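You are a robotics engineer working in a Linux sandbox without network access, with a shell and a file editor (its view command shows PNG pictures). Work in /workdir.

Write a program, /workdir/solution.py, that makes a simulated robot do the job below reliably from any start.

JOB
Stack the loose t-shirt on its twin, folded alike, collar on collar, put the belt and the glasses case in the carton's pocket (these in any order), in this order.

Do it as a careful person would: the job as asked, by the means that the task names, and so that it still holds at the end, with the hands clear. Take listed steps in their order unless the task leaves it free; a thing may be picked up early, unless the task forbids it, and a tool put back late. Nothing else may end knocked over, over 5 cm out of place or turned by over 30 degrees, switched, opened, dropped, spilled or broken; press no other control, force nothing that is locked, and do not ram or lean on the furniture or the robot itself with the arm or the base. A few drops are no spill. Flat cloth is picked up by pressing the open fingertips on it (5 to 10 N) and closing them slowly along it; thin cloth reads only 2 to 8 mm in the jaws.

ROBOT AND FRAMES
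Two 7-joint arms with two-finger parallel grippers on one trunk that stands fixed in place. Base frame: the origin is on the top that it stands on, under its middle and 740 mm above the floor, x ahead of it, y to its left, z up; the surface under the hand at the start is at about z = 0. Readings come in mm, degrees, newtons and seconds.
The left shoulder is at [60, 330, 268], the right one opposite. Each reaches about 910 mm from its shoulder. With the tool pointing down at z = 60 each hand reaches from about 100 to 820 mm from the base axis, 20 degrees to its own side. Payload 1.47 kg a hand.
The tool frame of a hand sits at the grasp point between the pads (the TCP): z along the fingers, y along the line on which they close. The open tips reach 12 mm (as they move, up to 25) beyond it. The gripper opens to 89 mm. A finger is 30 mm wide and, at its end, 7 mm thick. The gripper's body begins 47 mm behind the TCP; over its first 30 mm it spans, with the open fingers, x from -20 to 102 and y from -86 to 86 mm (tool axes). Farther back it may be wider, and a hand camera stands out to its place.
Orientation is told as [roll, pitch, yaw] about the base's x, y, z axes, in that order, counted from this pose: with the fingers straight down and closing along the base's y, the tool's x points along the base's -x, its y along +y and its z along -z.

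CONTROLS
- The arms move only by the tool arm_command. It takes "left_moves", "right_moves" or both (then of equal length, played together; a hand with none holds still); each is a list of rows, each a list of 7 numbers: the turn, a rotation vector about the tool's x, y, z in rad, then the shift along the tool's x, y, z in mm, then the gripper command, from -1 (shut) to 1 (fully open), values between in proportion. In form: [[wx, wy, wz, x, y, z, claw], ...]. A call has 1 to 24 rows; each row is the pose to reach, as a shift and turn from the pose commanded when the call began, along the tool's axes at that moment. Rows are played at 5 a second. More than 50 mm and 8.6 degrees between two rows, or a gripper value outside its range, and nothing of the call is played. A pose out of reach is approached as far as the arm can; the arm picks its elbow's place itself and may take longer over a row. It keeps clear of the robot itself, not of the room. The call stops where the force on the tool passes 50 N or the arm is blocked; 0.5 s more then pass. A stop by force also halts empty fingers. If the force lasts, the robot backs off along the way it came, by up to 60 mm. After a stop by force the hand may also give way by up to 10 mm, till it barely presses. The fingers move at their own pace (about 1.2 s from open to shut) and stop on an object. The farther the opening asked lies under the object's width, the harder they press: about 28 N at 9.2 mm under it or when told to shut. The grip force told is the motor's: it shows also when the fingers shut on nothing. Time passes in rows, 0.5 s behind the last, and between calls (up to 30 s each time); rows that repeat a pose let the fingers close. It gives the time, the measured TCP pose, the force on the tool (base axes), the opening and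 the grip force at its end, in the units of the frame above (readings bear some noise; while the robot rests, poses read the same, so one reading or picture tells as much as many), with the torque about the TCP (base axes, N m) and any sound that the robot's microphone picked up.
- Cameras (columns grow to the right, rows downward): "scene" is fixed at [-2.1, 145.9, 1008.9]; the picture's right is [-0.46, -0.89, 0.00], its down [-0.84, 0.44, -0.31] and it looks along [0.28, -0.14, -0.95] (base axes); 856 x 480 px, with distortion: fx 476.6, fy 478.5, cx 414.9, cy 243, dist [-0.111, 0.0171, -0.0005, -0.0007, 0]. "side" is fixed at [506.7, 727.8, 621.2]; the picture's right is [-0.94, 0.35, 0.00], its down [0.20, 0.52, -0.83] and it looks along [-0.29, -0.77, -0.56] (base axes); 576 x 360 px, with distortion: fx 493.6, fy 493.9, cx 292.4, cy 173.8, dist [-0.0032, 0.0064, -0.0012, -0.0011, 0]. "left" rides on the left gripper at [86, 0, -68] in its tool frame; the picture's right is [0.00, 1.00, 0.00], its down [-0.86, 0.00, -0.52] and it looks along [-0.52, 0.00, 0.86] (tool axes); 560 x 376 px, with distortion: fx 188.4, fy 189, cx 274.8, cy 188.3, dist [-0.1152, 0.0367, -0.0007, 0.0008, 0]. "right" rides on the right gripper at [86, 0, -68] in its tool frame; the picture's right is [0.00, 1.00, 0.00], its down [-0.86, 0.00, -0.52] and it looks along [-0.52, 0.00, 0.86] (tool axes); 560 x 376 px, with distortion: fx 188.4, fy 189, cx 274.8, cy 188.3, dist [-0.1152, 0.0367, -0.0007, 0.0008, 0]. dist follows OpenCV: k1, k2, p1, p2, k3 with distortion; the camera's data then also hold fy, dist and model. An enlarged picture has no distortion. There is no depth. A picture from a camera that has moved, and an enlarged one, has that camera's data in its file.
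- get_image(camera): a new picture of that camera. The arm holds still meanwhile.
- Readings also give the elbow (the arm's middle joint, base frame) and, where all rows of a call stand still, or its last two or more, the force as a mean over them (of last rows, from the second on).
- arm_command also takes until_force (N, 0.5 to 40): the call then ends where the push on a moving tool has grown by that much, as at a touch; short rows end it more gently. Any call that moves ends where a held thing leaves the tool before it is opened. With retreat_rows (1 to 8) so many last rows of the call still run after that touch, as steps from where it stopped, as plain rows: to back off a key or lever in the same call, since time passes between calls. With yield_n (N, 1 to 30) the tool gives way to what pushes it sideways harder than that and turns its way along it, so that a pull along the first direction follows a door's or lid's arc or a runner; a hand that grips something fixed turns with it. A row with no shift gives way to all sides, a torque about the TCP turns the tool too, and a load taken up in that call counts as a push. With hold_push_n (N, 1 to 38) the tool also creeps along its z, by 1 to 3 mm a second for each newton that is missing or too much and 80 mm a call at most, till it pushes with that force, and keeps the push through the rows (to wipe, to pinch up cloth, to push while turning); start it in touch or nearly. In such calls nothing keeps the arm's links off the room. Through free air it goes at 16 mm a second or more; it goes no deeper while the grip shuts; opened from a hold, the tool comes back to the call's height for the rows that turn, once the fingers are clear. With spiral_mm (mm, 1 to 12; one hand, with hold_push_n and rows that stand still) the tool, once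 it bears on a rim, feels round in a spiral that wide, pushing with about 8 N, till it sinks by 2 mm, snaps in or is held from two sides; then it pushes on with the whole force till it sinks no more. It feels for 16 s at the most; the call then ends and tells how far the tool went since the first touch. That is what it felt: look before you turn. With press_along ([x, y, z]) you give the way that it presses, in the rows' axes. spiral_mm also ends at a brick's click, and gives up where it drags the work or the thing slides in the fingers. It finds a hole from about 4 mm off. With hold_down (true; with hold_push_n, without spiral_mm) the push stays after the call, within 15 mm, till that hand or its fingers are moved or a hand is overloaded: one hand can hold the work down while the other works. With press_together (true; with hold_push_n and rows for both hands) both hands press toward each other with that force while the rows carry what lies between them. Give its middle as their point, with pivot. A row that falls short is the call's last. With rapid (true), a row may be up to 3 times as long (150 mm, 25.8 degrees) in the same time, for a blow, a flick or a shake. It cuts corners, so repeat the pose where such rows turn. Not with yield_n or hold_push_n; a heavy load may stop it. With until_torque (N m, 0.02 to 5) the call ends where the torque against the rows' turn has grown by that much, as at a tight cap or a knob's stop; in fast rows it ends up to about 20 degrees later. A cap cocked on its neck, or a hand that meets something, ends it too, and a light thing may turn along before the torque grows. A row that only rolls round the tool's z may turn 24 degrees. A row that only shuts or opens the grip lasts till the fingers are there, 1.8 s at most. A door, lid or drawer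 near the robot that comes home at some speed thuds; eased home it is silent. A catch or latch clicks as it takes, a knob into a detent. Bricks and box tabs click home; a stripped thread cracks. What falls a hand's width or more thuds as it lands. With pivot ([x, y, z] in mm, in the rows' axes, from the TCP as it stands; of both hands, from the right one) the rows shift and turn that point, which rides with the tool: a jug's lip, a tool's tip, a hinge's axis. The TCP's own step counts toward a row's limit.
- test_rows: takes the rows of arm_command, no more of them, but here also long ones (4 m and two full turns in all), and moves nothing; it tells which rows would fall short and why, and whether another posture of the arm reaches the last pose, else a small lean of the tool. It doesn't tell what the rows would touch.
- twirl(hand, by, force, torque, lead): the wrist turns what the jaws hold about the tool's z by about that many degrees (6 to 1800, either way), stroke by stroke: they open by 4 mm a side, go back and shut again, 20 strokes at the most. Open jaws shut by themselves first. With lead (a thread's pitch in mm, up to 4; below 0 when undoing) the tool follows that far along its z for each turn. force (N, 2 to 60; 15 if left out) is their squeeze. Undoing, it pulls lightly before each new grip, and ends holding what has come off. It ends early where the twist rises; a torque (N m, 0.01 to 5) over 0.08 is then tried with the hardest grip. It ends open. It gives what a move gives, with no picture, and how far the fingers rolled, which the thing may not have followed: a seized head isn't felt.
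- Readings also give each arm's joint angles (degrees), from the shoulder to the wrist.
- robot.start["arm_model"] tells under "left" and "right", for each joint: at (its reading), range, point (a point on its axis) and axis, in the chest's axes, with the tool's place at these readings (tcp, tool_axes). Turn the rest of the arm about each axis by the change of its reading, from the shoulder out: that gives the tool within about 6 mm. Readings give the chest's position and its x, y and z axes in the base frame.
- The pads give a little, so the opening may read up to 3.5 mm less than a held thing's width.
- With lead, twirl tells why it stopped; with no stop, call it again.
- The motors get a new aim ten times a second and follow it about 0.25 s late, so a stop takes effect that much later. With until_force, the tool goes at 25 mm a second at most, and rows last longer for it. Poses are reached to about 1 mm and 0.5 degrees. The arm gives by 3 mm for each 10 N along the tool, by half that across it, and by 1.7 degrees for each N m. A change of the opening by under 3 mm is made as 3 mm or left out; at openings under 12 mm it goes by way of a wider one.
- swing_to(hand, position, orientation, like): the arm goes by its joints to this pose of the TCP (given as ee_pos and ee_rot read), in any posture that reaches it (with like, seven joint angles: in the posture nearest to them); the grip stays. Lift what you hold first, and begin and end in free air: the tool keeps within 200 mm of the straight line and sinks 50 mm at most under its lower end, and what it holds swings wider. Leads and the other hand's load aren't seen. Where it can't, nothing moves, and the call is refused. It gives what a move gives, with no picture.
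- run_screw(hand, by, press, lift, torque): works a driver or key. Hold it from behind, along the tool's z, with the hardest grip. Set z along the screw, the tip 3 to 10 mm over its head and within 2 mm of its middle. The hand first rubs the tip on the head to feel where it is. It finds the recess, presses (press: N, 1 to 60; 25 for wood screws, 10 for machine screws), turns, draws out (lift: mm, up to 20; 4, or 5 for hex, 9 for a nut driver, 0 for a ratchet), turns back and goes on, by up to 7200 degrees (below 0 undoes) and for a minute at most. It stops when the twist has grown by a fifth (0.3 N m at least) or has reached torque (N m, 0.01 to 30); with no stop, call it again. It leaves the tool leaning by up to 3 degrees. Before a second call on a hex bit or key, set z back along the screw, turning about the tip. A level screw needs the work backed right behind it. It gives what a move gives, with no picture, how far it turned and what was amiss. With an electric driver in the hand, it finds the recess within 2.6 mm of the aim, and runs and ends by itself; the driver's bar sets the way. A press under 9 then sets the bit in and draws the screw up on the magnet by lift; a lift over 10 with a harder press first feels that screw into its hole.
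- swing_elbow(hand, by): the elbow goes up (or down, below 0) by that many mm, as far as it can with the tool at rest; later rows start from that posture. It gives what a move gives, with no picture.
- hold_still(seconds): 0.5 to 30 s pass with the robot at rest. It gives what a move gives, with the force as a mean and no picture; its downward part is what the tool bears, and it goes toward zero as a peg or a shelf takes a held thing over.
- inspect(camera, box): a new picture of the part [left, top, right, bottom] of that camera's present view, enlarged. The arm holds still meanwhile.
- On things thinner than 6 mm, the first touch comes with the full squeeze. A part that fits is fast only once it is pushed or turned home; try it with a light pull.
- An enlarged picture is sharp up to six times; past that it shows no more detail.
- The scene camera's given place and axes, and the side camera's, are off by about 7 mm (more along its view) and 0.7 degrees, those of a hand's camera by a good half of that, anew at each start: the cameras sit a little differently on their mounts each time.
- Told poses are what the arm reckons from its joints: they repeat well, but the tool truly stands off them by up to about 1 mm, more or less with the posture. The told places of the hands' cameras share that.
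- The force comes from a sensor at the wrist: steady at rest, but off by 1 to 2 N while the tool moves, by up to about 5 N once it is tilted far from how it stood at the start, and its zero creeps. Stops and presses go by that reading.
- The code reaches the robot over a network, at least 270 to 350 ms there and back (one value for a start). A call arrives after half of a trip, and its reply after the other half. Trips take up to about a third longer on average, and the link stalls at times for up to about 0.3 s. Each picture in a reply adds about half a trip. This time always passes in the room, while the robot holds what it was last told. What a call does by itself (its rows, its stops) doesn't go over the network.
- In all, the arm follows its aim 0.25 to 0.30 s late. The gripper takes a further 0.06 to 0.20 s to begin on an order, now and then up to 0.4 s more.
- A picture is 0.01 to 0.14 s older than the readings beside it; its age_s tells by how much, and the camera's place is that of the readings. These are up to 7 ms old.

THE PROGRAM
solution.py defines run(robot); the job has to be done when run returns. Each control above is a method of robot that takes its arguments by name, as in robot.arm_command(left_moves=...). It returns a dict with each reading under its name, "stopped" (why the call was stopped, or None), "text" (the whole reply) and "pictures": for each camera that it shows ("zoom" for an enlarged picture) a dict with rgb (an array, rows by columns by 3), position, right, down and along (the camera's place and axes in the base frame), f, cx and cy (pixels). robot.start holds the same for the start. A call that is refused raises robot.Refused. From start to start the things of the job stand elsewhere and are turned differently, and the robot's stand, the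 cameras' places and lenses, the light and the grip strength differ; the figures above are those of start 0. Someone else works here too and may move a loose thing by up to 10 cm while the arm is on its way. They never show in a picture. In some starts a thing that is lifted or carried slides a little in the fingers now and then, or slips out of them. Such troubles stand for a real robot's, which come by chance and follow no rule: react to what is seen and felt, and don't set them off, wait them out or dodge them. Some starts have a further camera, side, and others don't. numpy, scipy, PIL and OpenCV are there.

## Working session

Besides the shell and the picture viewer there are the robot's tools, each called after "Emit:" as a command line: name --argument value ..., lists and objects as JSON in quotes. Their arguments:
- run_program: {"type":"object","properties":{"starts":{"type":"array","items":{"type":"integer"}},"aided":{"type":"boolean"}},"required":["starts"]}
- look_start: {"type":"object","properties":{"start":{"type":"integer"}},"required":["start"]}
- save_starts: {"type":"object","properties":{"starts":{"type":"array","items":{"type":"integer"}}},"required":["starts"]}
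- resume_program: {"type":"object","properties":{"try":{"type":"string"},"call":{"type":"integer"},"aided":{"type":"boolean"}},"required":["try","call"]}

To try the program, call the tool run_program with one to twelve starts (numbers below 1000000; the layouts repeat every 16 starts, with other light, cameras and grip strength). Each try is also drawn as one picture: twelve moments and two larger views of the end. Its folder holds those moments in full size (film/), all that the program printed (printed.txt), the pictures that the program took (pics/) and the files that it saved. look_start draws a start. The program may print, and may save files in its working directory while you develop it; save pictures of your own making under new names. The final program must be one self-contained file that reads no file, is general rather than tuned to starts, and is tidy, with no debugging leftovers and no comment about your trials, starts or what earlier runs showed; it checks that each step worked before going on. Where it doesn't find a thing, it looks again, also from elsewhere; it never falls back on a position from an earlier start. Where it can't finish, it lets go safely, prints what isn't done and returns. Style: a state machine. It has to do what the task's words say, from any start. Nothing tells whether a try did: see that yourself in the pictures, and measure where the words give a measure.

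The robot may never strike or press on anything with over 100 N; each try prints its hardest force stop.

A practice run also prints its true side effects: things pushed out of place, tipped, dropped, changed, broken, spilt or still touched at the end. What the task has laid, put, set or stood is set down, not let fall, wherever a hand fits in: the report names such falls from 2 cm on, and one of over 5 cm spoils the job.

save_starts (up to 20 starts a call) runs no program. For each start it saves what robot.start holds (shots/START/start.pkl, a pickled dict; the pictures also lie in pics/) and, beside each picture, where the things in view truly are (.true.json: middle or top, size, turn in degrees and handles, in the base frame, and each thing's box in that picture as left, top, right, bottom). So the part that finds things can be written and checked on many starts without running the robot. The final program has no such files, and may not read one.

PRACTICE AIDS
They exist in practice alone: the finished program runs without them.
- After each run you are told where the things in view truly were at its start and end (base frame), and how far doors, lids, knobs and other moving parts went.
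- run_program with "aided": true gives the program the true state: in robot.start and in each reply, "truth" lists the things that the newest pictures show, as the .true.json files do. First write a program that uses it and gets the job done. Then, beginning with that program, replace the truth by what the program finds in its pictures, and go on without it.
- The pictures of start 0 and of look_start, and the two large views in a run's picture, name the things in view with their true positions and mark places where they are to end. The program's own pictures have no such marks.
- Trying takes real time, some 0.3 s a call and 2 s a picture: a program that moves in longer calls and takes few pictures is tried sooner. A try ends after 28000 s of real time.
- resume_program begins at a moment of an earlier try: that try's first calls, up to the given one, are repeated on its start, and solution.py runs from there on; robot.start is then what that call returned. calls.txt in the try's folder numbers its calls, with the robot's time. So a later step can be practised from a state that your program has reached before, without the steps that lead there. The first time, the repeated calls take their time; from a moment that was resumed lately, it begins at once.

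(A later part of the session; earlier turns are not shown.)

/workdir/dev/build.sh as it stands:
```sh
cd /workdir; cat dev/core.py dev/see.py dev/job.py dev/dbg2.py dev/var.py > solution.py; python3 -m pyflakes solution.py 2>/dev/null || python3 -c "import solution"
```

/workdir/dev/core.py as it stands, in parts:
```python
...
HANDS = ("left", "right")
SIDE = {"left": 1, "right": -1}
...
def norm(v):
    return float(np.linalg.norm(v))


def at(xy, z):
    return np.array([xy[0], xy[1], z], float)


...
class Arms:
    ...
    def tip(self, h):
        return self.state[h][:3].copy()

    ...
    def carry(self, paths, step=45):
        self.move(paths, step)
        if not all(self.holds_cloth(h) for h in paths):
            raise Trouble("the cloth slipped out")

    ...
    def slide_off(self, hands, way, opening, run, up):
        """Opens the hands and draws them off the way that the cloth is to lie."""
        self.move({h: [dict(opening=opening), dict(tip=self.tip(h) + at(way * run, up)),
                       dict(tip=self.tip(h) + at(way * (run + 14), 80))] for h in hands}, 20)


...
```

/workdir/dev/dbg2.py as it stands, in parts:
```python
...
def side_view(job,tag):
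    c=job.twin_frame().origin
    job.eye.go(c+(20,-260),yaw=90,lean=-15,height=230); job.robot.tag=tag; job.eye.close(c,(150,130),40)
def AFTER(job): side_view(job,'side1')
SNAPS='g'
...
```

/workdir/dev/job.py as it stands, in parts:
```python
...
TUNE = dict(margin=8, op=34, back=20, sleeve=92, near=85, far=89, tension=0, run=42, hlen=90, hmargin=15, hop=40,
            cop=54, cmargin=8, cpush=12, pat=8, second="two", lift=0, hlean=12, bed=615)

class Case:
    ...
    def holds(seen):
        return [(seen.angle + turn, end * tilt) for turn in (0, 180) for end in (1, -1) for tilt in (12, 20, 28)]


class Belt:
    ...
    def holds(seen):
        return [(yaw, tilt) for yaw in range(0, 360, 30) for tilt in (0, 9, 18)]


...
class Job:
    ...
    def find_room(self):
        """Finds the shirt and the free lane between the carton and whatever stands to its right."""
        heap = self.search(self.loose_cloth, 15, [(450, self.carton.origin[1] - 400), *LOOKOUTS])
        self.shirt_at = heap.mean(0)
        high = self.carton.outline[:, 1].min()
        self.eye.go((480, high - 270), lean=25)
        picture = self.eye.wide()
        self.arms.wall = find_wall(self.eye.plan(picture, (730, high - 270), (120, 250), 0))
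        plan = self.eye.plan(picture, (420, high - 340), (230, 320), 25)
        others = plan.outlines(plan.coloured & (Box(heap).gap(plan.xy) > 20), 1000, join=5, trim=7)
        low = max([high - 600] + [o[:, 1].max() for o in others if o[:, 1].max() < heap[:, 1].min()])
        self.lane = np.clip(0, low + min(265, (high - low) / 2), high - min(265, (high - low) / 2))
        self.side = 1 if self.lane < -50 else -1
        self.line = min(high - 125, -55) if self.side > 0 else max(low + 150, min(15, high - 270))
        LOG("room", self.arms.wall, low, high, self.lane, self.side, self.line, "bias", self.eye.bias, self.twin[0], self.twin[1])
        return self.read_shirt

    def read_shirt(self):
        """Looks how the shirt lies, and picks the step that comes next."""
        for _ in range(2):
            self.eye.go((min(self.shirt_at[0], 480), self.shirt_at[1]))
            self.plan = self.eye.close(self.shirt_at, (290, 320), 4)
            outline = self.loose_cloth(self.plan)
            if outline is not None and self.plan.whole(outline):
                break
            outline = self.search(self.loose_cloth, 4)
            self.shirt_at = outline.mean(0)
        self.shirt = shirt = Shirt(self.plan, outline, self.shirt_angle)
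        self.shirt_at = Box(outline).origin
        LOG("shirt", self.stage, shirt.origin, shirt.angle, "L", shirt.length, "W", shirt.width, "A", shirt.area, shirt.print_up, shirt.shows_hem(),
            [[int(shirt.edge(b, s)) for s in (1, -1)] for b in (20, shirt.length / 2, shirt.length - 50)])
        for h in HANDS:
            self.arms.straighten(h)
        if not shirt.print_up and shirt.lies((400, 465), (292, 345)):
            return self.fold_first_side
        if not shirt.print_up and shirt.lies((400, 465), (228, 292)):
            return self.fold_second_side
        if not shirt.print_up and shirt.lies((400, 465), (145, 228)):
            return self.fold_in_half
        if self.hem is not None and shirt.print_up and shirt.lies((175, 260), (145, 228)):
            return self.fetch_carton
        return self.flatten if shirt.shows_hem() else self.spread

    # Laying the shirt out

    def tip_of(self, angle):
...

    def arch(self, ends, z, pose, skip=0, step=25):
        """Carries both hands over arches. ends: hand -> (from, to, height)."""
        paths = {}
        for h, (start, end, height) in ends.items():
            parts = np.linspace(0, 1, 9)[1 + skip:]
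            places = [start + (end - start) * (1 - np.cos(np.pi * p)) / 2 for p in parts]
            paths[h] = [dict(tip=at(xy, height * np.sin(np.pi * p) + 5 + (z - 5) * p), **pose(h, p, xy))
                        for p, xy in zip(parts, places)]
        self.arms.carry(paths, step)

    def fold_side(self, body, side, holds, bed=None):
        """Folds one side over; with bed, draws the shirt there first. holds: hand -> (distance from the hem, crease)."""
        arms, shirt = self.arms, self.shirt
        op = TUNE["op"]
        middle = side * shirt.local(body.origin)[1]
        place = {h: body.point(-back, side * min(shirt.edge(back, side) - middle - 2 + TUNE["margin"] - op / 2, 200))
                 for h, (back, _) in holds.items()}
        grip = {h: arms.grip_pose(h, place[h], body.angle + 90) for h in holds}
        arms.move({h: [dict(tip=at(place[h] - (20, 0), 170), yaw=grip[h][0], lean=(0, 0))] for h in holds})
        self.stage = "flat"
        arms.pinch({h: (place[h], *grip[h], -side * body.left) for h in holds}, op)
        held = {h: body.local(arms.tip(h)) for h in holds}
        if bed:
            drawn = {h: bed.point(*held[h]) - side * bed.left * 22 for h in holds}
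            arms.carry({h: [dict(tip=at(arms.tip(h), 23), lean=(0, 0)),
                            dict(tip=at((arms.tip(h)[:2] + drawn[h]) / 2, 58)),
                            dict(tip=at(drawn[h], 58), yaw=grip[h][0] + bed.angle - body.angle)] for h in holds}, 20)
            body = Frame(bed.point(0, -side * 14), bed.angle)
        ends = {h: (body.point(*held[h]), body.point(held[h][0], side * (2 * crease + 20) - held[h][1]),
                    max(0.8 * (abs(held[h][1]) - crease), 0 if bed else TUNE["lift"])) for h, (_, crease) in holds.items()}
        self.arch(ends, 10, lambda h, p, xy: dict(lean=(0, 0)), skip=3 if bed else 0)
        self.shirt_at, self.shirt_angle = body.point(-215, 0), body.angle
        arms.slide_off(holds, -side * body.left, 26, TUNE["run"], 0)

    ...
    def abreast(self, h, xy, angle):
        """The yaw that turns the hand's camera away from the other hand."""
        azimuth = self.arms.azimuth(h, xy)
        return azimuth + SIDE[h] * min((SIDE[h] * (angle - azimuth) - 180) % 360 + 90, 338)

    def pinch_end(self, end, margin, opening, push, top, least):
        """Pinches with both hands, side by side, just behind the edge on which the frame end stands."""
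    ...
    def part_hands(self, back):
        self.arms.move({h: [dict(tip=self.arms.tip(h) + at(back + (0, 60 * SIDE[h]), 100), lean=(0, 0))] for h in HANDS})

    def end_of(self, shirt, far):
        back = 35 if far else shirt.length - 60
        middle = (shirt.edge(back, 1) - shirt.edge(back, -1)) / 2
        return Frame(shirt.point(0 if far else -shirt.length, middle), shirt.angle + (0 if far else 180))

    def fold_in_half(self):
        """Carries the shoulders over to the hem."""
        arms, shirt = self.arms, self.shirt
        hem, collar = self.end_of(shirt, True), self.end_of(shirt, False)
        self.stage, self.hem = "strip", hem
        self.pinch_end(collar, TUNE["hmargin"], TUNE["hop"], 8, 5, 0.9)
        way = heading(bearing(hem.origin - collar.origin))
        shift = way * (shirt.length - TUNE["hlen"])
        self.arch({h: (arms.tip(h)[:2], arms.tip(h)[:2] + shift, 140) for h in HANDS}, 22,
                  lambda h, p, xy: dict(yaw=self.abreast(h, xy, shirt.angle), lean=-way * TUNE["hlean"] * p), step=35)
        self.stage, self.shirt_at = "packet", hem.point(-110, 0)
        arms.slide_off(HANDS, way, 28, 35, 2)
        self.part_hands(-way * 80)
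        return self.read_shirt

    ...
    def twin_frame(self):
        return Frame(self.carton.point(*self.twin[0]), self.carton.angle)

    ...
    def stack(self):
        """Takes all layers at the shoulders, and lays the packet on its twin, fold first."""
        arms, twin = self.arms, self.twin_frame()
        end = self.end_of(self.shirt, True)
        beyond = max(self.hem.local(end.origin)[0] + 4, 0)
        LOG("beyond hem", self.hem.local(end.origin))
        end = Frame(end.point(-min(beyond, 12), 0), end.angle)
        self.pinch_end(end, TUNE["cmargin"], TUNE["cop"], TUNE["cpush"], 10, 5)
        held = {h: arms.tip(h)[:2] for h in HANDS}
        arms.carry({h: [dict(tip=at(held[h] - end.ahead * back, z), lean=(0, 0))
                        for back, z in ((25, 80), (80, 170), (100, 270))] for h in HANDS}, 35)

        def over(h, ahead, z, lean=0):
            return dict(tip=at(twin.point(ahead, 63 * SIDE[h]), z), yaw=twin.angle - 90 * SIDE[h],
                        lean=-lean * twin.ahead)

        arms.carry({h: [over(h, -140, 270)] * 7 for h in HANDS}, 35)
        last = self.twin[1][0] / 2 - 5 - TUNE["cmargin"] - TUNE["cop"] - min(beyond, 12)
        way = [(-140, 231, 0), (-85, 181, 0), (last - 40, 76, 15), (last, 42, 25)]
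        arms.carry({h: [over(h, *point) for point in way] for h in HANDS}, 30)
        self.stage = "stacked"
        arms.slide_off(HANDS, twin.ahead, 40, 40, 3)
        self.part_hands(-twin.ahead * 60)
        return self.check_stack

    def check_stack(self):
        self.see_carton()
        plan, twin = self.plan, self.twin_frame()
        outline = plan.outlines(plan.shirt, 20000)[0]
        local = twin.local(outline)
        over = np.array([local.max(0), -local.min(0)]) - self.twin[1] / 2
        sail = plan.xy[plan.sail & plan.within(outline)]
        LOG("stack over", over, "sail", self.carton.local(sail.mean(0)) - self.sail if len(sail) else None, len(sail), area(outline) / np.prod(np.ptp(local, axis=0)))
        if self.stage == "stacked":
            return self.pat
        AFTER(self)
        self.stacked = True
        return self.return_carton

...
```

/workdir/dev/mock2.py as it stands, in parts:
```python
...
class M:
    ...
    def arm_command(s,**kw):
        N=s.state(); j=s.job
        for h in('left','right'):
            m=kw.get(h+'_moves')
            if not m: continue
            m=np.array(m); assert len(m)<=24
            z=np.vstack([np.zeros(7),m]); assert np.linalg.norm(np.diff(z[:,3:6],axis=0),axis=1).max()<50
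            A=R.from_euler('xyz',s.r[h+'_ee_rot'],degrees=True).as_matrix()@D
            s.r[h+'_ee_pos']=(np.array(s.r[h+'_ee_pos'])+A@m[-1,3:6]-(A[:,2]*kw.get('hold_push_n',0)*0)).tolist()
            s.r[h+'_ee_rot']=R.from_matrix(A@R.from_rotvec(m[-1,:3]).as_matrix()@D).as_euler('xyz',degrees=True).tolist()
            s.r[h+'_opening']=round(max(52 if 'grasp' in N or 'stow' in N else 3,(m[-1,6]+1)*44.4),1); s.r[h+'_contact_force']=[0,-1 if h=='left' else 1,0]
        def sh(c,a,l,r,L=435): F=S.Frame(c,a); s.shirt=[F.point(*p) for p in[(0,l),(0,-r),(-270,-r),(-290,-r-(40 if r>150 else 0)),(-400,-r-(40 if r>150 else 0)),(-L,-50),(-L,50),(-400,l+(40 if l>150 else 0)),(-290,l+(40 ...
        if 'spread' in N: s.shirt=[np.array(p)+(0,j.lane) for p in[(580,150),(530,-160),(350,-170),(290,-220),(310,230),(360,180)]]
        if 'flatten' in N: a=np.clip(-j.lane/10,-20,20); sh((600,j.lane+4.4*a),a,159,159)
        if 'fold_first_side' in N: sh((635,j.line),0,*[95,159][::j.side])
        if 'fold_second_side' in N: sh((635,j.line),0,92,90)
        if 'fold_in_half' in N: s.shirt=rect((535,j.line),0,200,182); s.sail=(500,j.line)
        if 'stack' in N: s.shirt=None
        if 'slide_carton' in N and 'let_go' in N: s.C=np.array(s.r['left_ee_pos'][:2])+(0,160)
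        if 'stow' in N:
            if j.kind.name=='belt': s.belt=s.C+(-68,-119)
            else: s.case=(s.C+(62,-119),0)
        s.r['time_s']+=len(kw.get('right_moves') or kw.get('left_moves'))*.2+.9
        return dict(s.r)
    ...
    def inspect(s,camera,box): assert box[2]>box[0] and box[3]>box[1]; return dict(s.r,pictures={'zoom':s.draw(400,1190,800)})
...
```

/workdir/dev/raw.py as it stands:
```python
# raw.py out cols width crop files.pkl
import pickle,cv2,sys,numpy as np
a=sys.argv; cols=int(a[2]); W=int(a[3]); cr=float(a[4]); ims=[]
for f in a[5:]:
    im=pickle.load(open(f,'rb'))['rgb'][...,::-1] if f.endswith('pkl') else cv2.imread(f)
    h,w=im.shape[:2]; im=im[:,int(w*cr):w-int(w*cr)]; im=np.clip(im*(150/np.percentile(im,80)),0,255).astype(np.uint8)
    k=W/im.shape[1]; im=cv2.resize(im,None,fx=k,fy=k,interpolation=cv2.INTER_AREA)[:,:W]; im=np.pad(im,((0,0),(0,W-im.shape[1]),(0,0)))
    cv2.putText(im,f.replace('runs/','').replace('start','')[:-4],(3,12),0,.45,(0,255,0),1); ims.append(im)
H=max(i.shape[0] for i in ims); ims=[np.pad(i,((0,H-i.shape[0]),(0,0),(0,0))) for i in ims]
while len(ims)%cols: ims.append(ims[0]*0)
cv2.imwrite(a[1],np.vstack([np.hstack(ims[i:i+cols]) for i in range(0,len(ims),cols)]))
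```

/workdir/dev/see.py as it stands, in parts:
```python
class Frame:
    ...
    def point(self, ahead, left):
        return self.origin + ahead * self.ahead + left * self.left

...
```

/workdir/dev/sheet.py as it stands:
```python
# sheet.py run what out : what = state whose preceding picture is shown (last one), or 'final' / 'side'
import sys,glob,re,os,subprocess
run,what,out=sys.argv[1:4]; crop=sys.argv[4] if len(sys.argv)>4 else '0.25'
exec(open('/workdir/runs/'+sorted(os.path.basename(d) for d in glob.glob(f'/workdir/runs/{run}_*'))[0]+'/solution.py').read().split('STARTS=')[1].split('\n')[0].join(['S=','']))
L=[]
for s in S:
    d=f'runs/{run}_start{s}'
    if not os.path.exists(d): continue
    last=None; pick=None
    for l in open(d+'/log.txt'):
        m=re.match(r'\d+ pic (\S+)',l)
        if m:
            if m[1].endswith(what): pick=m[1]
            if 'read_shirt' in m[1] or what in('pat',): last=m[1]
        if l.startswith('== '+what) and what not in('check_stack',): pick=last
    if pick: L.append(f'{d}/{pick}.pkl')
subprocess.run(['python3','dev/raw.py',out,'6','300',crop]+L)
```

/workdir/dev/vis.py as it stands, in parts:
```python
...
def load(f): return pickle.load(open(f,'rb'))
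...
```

View /workdir/v/a.png

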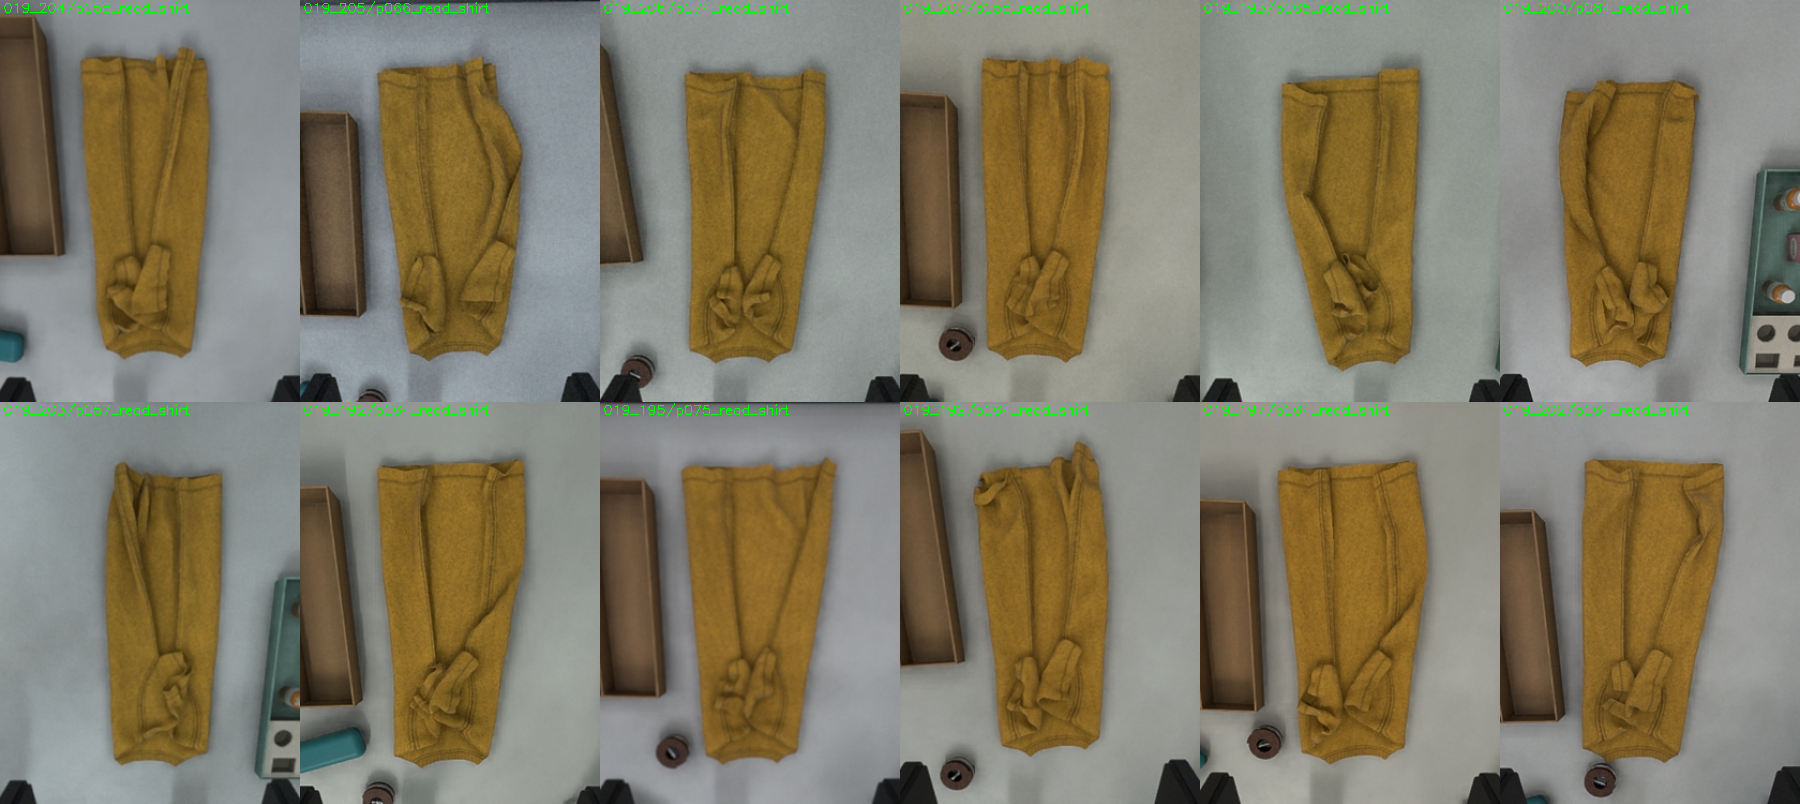

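View /workdir/v/b.png

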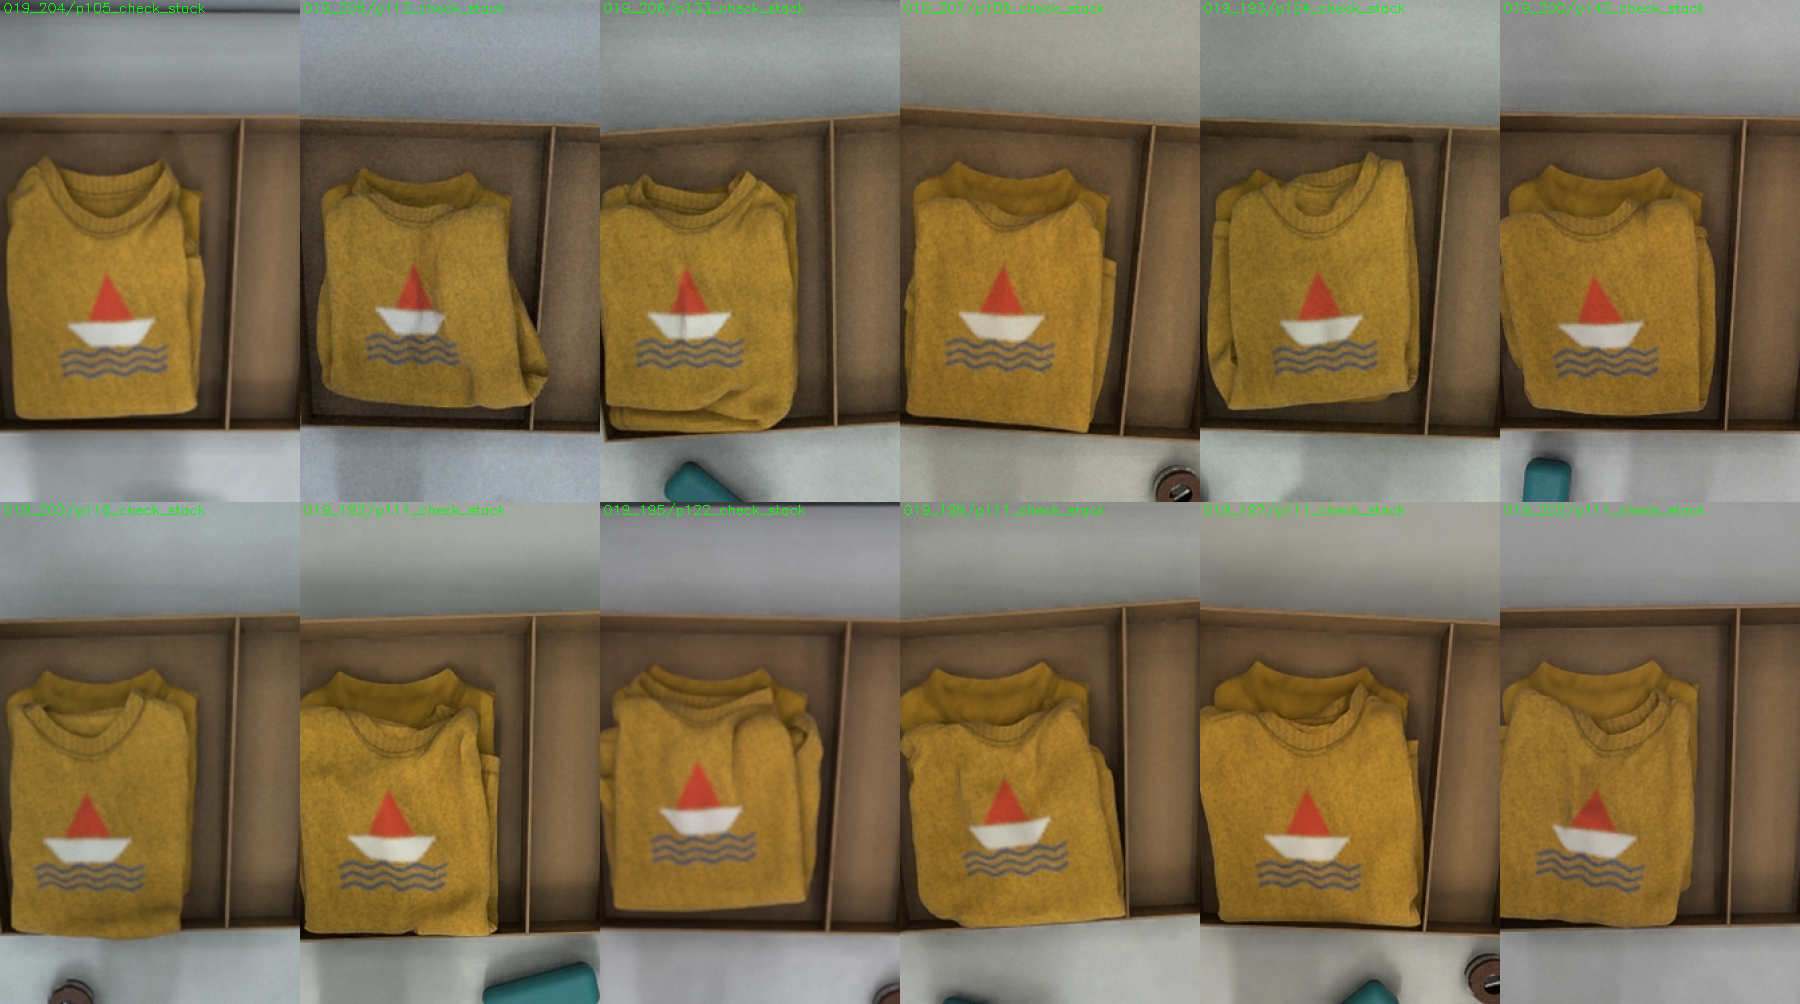

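View /workdir/v/c.png

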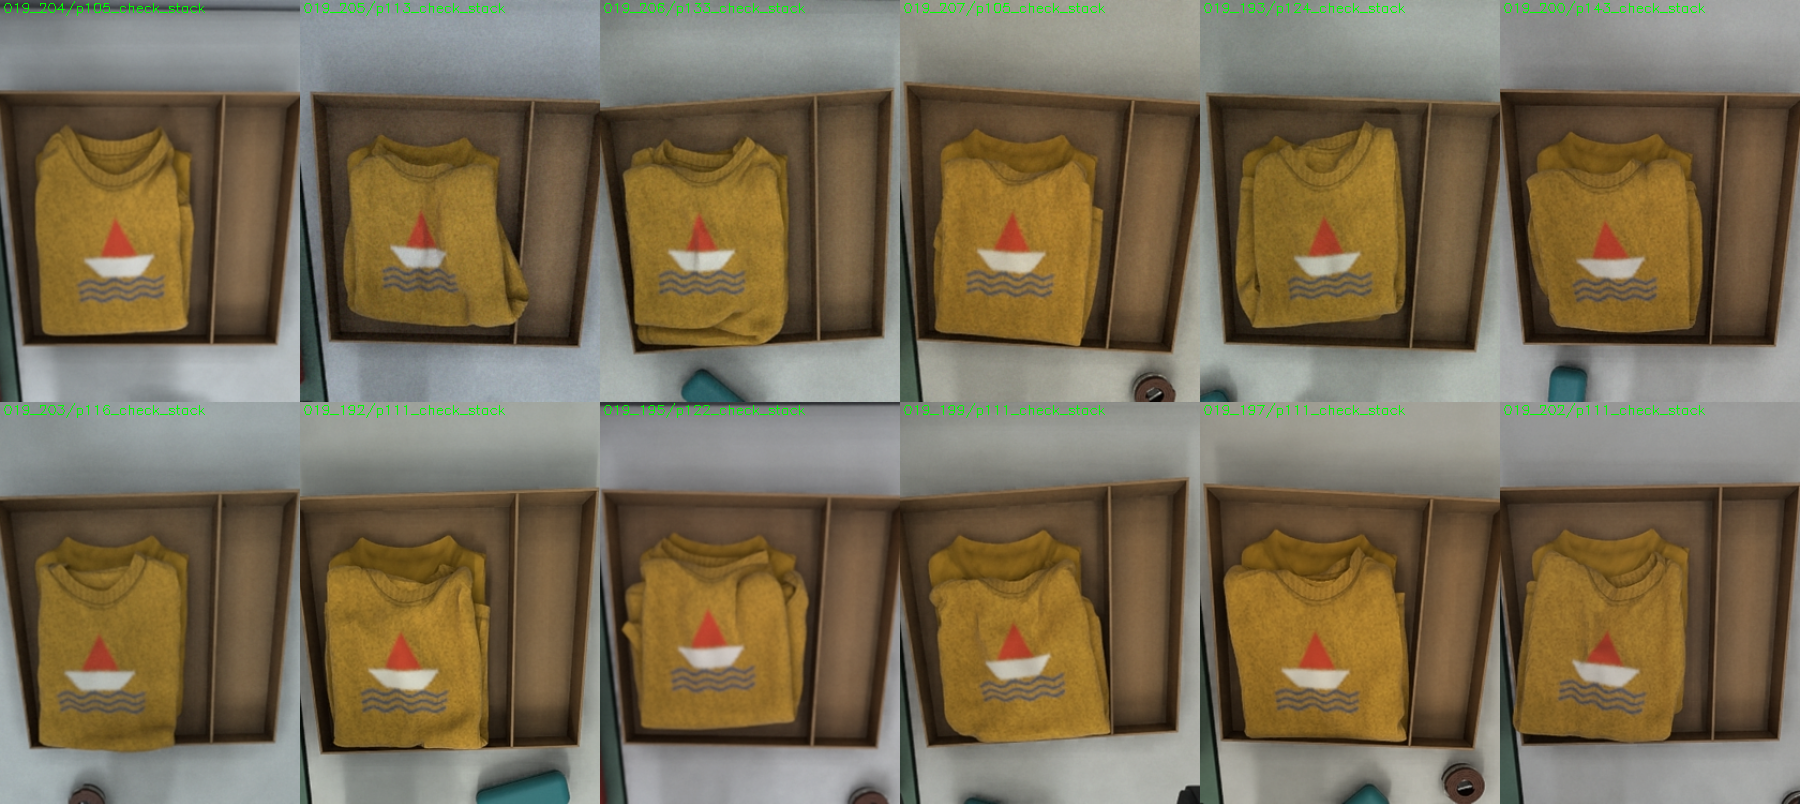

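```bash
cd /workdir
python3 - <<'E'
import pickle,cv2,numpy as np
F=['019_start204/p058','019_start207/p058','019_start199/p058','019_start192/p064','018_start191/p058','018_start176/p058','018_start188/p058','018_start179/p060']
import glob
ims=[]
for f in F:
    g=glob.glob('runs/'+f+'*.pkl') or glob.glob('runs/'+f[:-4]+'p064*.pkl')
    im=pickle.load(open(g[0],'rb'))['rgb'][...,::-1]; h,w=im.shape[:2]
    c=im[int(h*.07):int(h*.47),int(w*.35):int(w*.65)]
    c=np.clip((c.astype(float)/np.percentile(c,60))**1.5*150,0,255).astype(np.uint8)
    c=cv2.resize(c,(440,380),interpolation=cv2.INTER_CUBIC); cv2.putText(c,f,(3,12),0,.45,(0,255,0),1); ims.append(c)
cv2.imwrite('v/a.png',np.vstack([np.hstack(ims[:4]),np.hstack(ims[4:])]))
E
sed -n '/== fold_first_side/,/== fold_in_half/p' runs/019_start204/log.txt | cut -c1-200
```

```text
== fold_first_side
42 arm_c t=110 l[520,30,194] F[0,0,0] o88.1 j[31,17,2,101,-1,62,53] r[214,-40,198] F[0,-1,0] o25.5 j[-3,-49,55,144,40,74,8]
43 arm_c t=112 l[540,28,34] F[0,0,0] o33.7 j[33,33,-1,105,1,42,50] r[234,-42,37] F[0,0,0] o34.0 j[-26,-32,93,152,54,41,1]
44 push t=116 l[547,13,27] F[0,1,6] o5.1 j[34,36,-1,101,1,42,52] r[240,-55,30] F[0,2,6] o5.4 j[-28,-30,94,154,55,38,-2]
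45 arm_c t=118 l[594,52,83] F[0,0,0] o4.8 j[26,34,2,94,-1,52,28] r[283,85,84] F[0,0,0] o2.7 j[-49,-41,105,124,50,56,27]
46 arm_c t=121 l[594,0,36] F[0,0,1] o4.8 j[30,44,2,86,-2,50,33] r[282,-41,38] F[0,0,2] o2.7 j[-41,-34,98,147,55,42,13]
47 arm_c t=124 l[594,-56,115] F[0,0,0] o25.5 j[34,44,3,72,-2,64,37] r[282,-98,117] F[0,0,0] o25.5 j[-19,-42,65,152,46,58,11]
== read_shirt
48 arm_c t=126 l[594,-56,176] F[0,0,0] o25.5 j[34,41,3,66,-2,72,37] r[282,-96,177] F[0,0,0] o25.5 j[-16,-47,56,147,40,70,12]
49 arm_c t=129 l[334,-68,392] F[0,0,0] o87.7 j[49,-5,12,98,-12,80,63] r[379,-470,327] F[0,0,0] o25.5 j[-39,-26,12,125,5,81,-29]
50 pic p050_read_shirt [[[619,-22,17],[624,-216,6],[306,-306,2],[316,-35,28]],[201,-73,2],[[313,-313,3],[624,-216,6],[618,30,2],[204,4,4]],29]
shirt flat [623.0, -96.5] 0.0 L 429.0 W 259.0 A 108752.0 False False [[128, 121], [120, 132], [113, 137]]
== fold_second_side
first fold at [82.0, 87.0, 95.0] centre [623.0, -63.0]
51 arm_c t=133 l[578,-202,195] F[0,0,0] o88.1 j[41,50,10,52,-9,64,37] r[268,-262,197] F[0,0,0] o25.5 j[-21,-57,32,158,25,81,-8]
52 arm_c t=135 l[597,-205,37] F[0,0,-1] o34.0 j[46,62,2,58,-18,45,46] r[286,-262,36] F[0,0,0] o34.7 j[-26,-25,52,170,38,36,-10]
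53 push t=139 l[606,-194,30] F[-1,-1,7] o3.1 j[45,62,2,61,-19,42,46] r[288,-246,28] F[-1,-2,10] o2.7 j[-26,-21,55,170,38,32,-6]
54 arm_c t=144 l[612,-142,33] F[0,0,2] o3.7 j[36,64,10,52,-10,59,32] r[284,-69,41] F[1,0,1] o2.7 j[-37,-22,92,152,42,34,20]
55 arm_c t=147 l[614,-88,112] F[0,0,0] o26.5 j[32,55,10,54,-8,72,28] r[284,-13,121] F[0,0,0] o25.5 j[-24,-27,77,141,35,51,28]
== read_shirt
56 arm_c t=149 l[613,-87,172] F[0,0,0] o26.5 j[32,50,10,53,-8,76,28] r[284,-14,181] F[0,0,0] o25.8 j[-17,-33,66,136,34,63,28]
57 arm_c t=152 l[343,-62,389] F[0,0,0] o87.7 j[43,-5,16,99,-12,78,61] r[380,-469,331] F[0,0,0] o25.5 j[-31,-25,6,124,3,81,-26]
58 pic p058_read_shirt [[[626,-26,17],[634,-113,21],[285,-81,17],[321,-15,27]],[207,-65,2],[[193,-120,2],[633,-136,2],[626,26,2],[211,11,4]],33]
shirt flat [639.0, -58.0] 0.0 L 439.0 W 176.0 A 69709.5 False False [[85, 81], [82, 86], [78, 77]]
== fold_in_half
```

View /workdir/v/a.png

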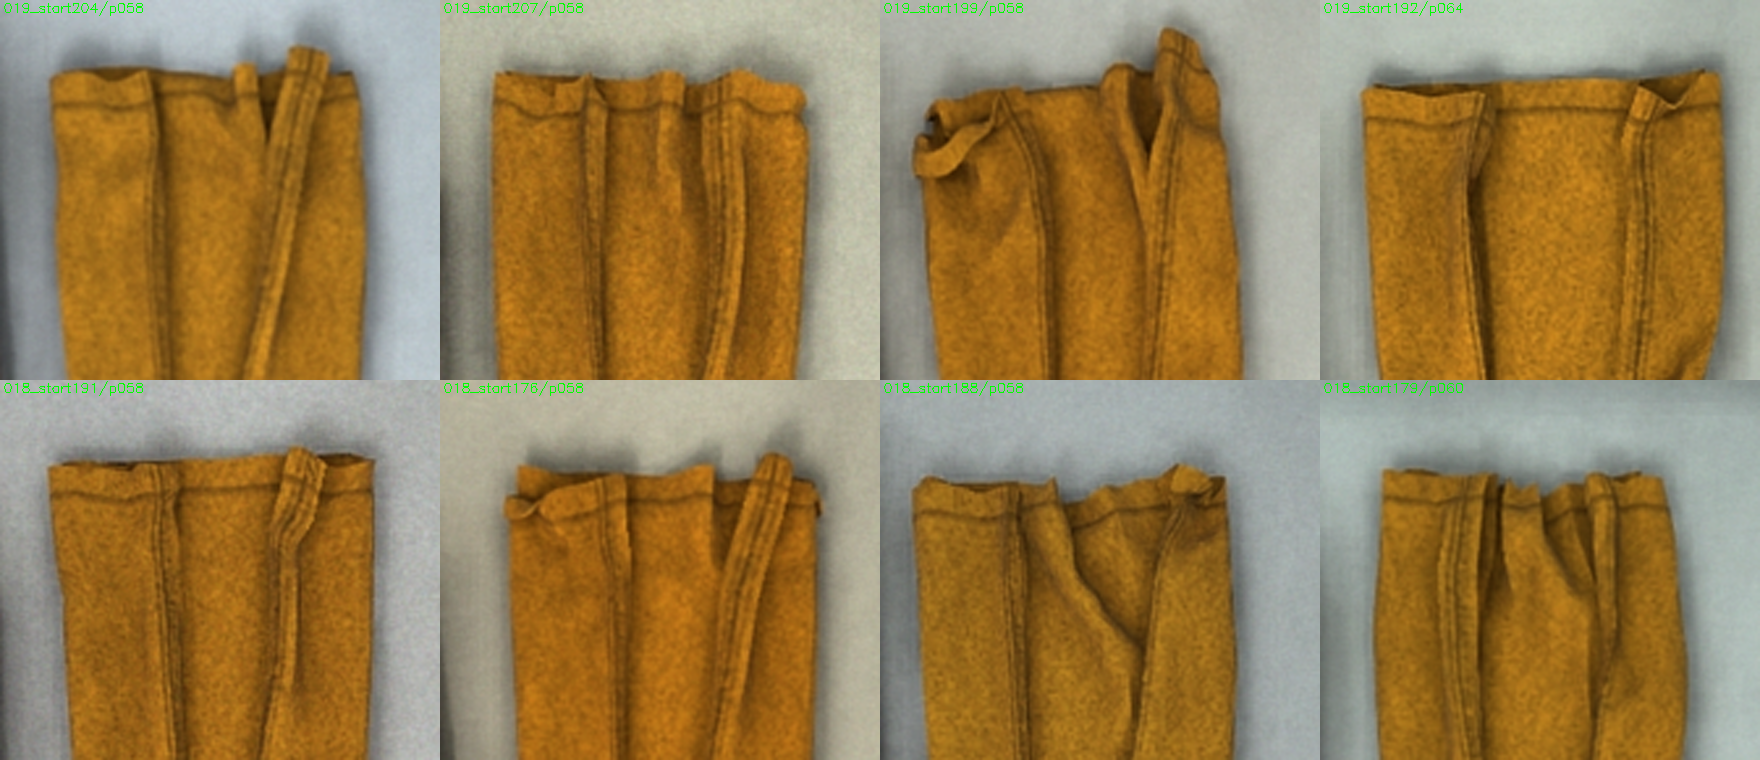

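```bash
cd /workdir && python3 - <<'E'
p='/workdir/dev/job.py'; s=open(p).read()
def rep(a,b):
    global s
    assert s.count(a)==1,(s.count(a),a); s=s.replace(a,b)
rep('''    def arch(self, ends, z, pose, skip=0, step=25):
        """Carries both hands over arches. ends: hand -> (from, to, height)."""
        paths = {}
        for h, (start, end, height) in ends.items():''','''    def arch(self, ends, pose, skip=0, step=25):
        """Carries both hands over arches. ends: hand -> (from, to, height, last height)."""
        paths = {}
        for h, (start, end, height, z) in ends.items():''')
rep('''        ends = {h: (body.point(*held[h]), body.point(held[h][0], side * (2 * crease + 20) - held[h][1]),
                    max(0.8 * (abs(held[h][1]) - crease), 0 if bed else TUNE["lift"])) for h, (_, crease) in holds.items()}
        self.arch(ends, 10, lambda h, p, xy: dict(lean=(0, 0)), skip=3 if bed else 0)''',
'''        lean = {h: grip[h][1] * (bed is None) for h in holds}
        ends = {h: (body.point(*held[h]), body.point(held[h][0], side * (2 * crease + 20) - held[h][1]),
                    max(0.8 * (abs(held[h][1]) - crease), 0 if bed else TUNE["lift"]), 10 + TUNE["zlean"] * norm(lean[h]))
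                for h, (_, crease) in holds.items()}
        self.arch(ends, lambda h, p, xy: dict(lean=lean[h]), skip=3 if bed else 0)''')
rep("shift, 140) for h in HANDS}, 22,","shift, 140, 22) for h in HANDS},")
rep('second="two", lift=0, hlean=12, bed=615)','second="two", lift=40, hlean=12, bed=610, zlean=0.2, direct=0, more=10, touch=95, slean=15)')
rep("hlen=90","hlen=104")
rep("            return self.fold_in_half\n","            return self.fetch_carton if TUNE[\"direct\"] else self.fold_in_half\n")
rep('''            return self.read_shirt
        return self.stack
''','''            return self.read_shirt
        return self.lay_strip if TUNE["direct"] else self.stack

    def lay_strip(self):
        """Hangs the strip from its shoulders, lays its lower half on the twin and folds the upper half over."""
        arms, twin, shirt = self.arms, self.twin_frame(), self.shirt
        collar = self.end_of(shirt, False)
        self.stage = "strip"
        self.pinch_end(collar, TUNE["hmargin"], TUNE["hop"], 8, 5, 0.9)
        held = {h: arms.tip(h)[:2] for h in HANDS}
        arms.carry({h: [dict(tip=at(held[h] + shirt.ahead * ahead, z), lean=(0, 0), yaw=self.abreast(h, held[h] + shirt.ahead * ahead, shirt.angle))
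                        for ahead, z in ((20, 70), (130, 220), (230, 390), (240, 460))] for h in HANDS}, 35)

        def over(h, ahead, z, lean=0):
            return dict(tip=at(twin.point(ahead, 63 * SIDE[h]), z), yaw=twin.angle - 90 * SIDE[h],
                        lean=-lean * twin.ahead)

        touch = TUNE["touch"]
        arms.carry({h: [over(h, touch, 455)] * 10 for h in HANDS}, 25)
        if TUNE.get("snap"):
            self.robot.tag = "hang"; self.robot.inspect(camera="scene", box=[100, 0, 600, 300])
        last = self.twin[1][0] / 2 - 2 - TUNE["hmargin"] - TUNE["hop"]
        way = [(touch, 412, 0), (touch - 50, 365, 0), (-90, 228, 0), (-100, 195, 0), (-45, 165, 0), (last - 42, 125, 5),
               (last - 10, 80, 10), (last, 44, TUNE["slean"])]
        arms.carry({h: [over(h, *point) for point in way] for h in HANDS}, 25)
        self.stage = "stacked"
        arms.slide_off(HANDS, twin.ahead, 28, 35, 2)
        self.part_hands(-twin.ahead * 60)
        return self.check_stack
''')
rep('last = self.twin[1][0] / 2 - 5 - TUNE["cmargin"]','last = self.twin[1][0] / 2 - 5 + TUNE["more"] - TUNE["cmargin"]')
rep("way = [(-140, 231, 0), (-85, 181, 0),","way = [(-130, 231, 0), (-75, 181, 0),")
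rep("arms.carry({h: [over(h, -140, 270)] * 7","arms.carry({h: [over(h, -130, 270)] * 7")
rep('''        AFTER(self)
''','''        if AFTER(self):
            return None
''')
open(p,'w').write(s)
p='/workdir/dev/dbg2.py'; s=open(p).read()
rep("def AFTER(job): side_view(job,'side1')","def AFTER(job): side_view(job,'side1'); return TUNE.get('stop')")
open(p,'w').write(s)
p='/workdir/dev/mock2.py'; s=open(p).read()
rep("if 'stack' in N:","if 'stack' in N or 'lay_strip' in N:")
open(p,'w').write(s)
p='/workdir/dev/sheet.py'; s=open(p).read()
rep("if m[1].endswith(what)","if m[1][5:]==what")
open(p,'w').write(s)
E
cat > dev/var.py <<'E'
STARTS=[220,221,222,223,209,216,219,208,211,215,213,218]
def VARIANT(n):
    v=STARTS.index(n) if n in STARTS else 0
    flap=[dict(zlean=0.2,lift=40),dict(zlean=0.08,lift=40),dict(zlean=0.2,lift=0,wider=0,back=28)][v%3]
    rest=[dict(direct=1,snap=1),dict(),dict(direct=1,snap=1,touch=85,slean=25),dict(direct=1,snap=1,hmargin=8,hop=36)][v%4]
    return dict(flap,**rest,stop=1)
E
sh dev/build.sh; for s in 220 221; do python3 dev/mock2.py $s 2>&1 | tail -5 | cut -c1-400; done
```

```text
survey calibrate find_room read_shirt spread read_shirt flatten read_shirt fold_first_side read_shirt fold_second_side read_shirt fetch_carton lay_strip check_stack pat check_stack 127
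room 850.0 -469.0 68.0 -197.0 1 -57.0 bias [-0.2, -0.3, 0.0] [0.5, 41.8] [220.0, 182.9]
98 arm_c t=187 l[460,112,187] F[0,-1,0] o88.0 j[75,-45,-41,122,-27,94,-138] 
99 pic p099_side1 []

survey calibrate find_room read_shirt spread read_shirt flatten read_shirt fold_first_side read_shirt fold_second_side read_shirt fold_in_half read_shirt fetch_carton stack check_stack pat check_stack 145
room 850.0 -469.0 68.0 -197.0 1 -57.0 bias [-0.2, -0.3, 0.0] [0.5, 41.8] [220.0, 182.9]
112 arm_c t=215 l[460,112,187] F[0,-1,0] o88.0 j[82,-40,-48,125,-28,85,-135] 
113 pic p113_side1 []
```

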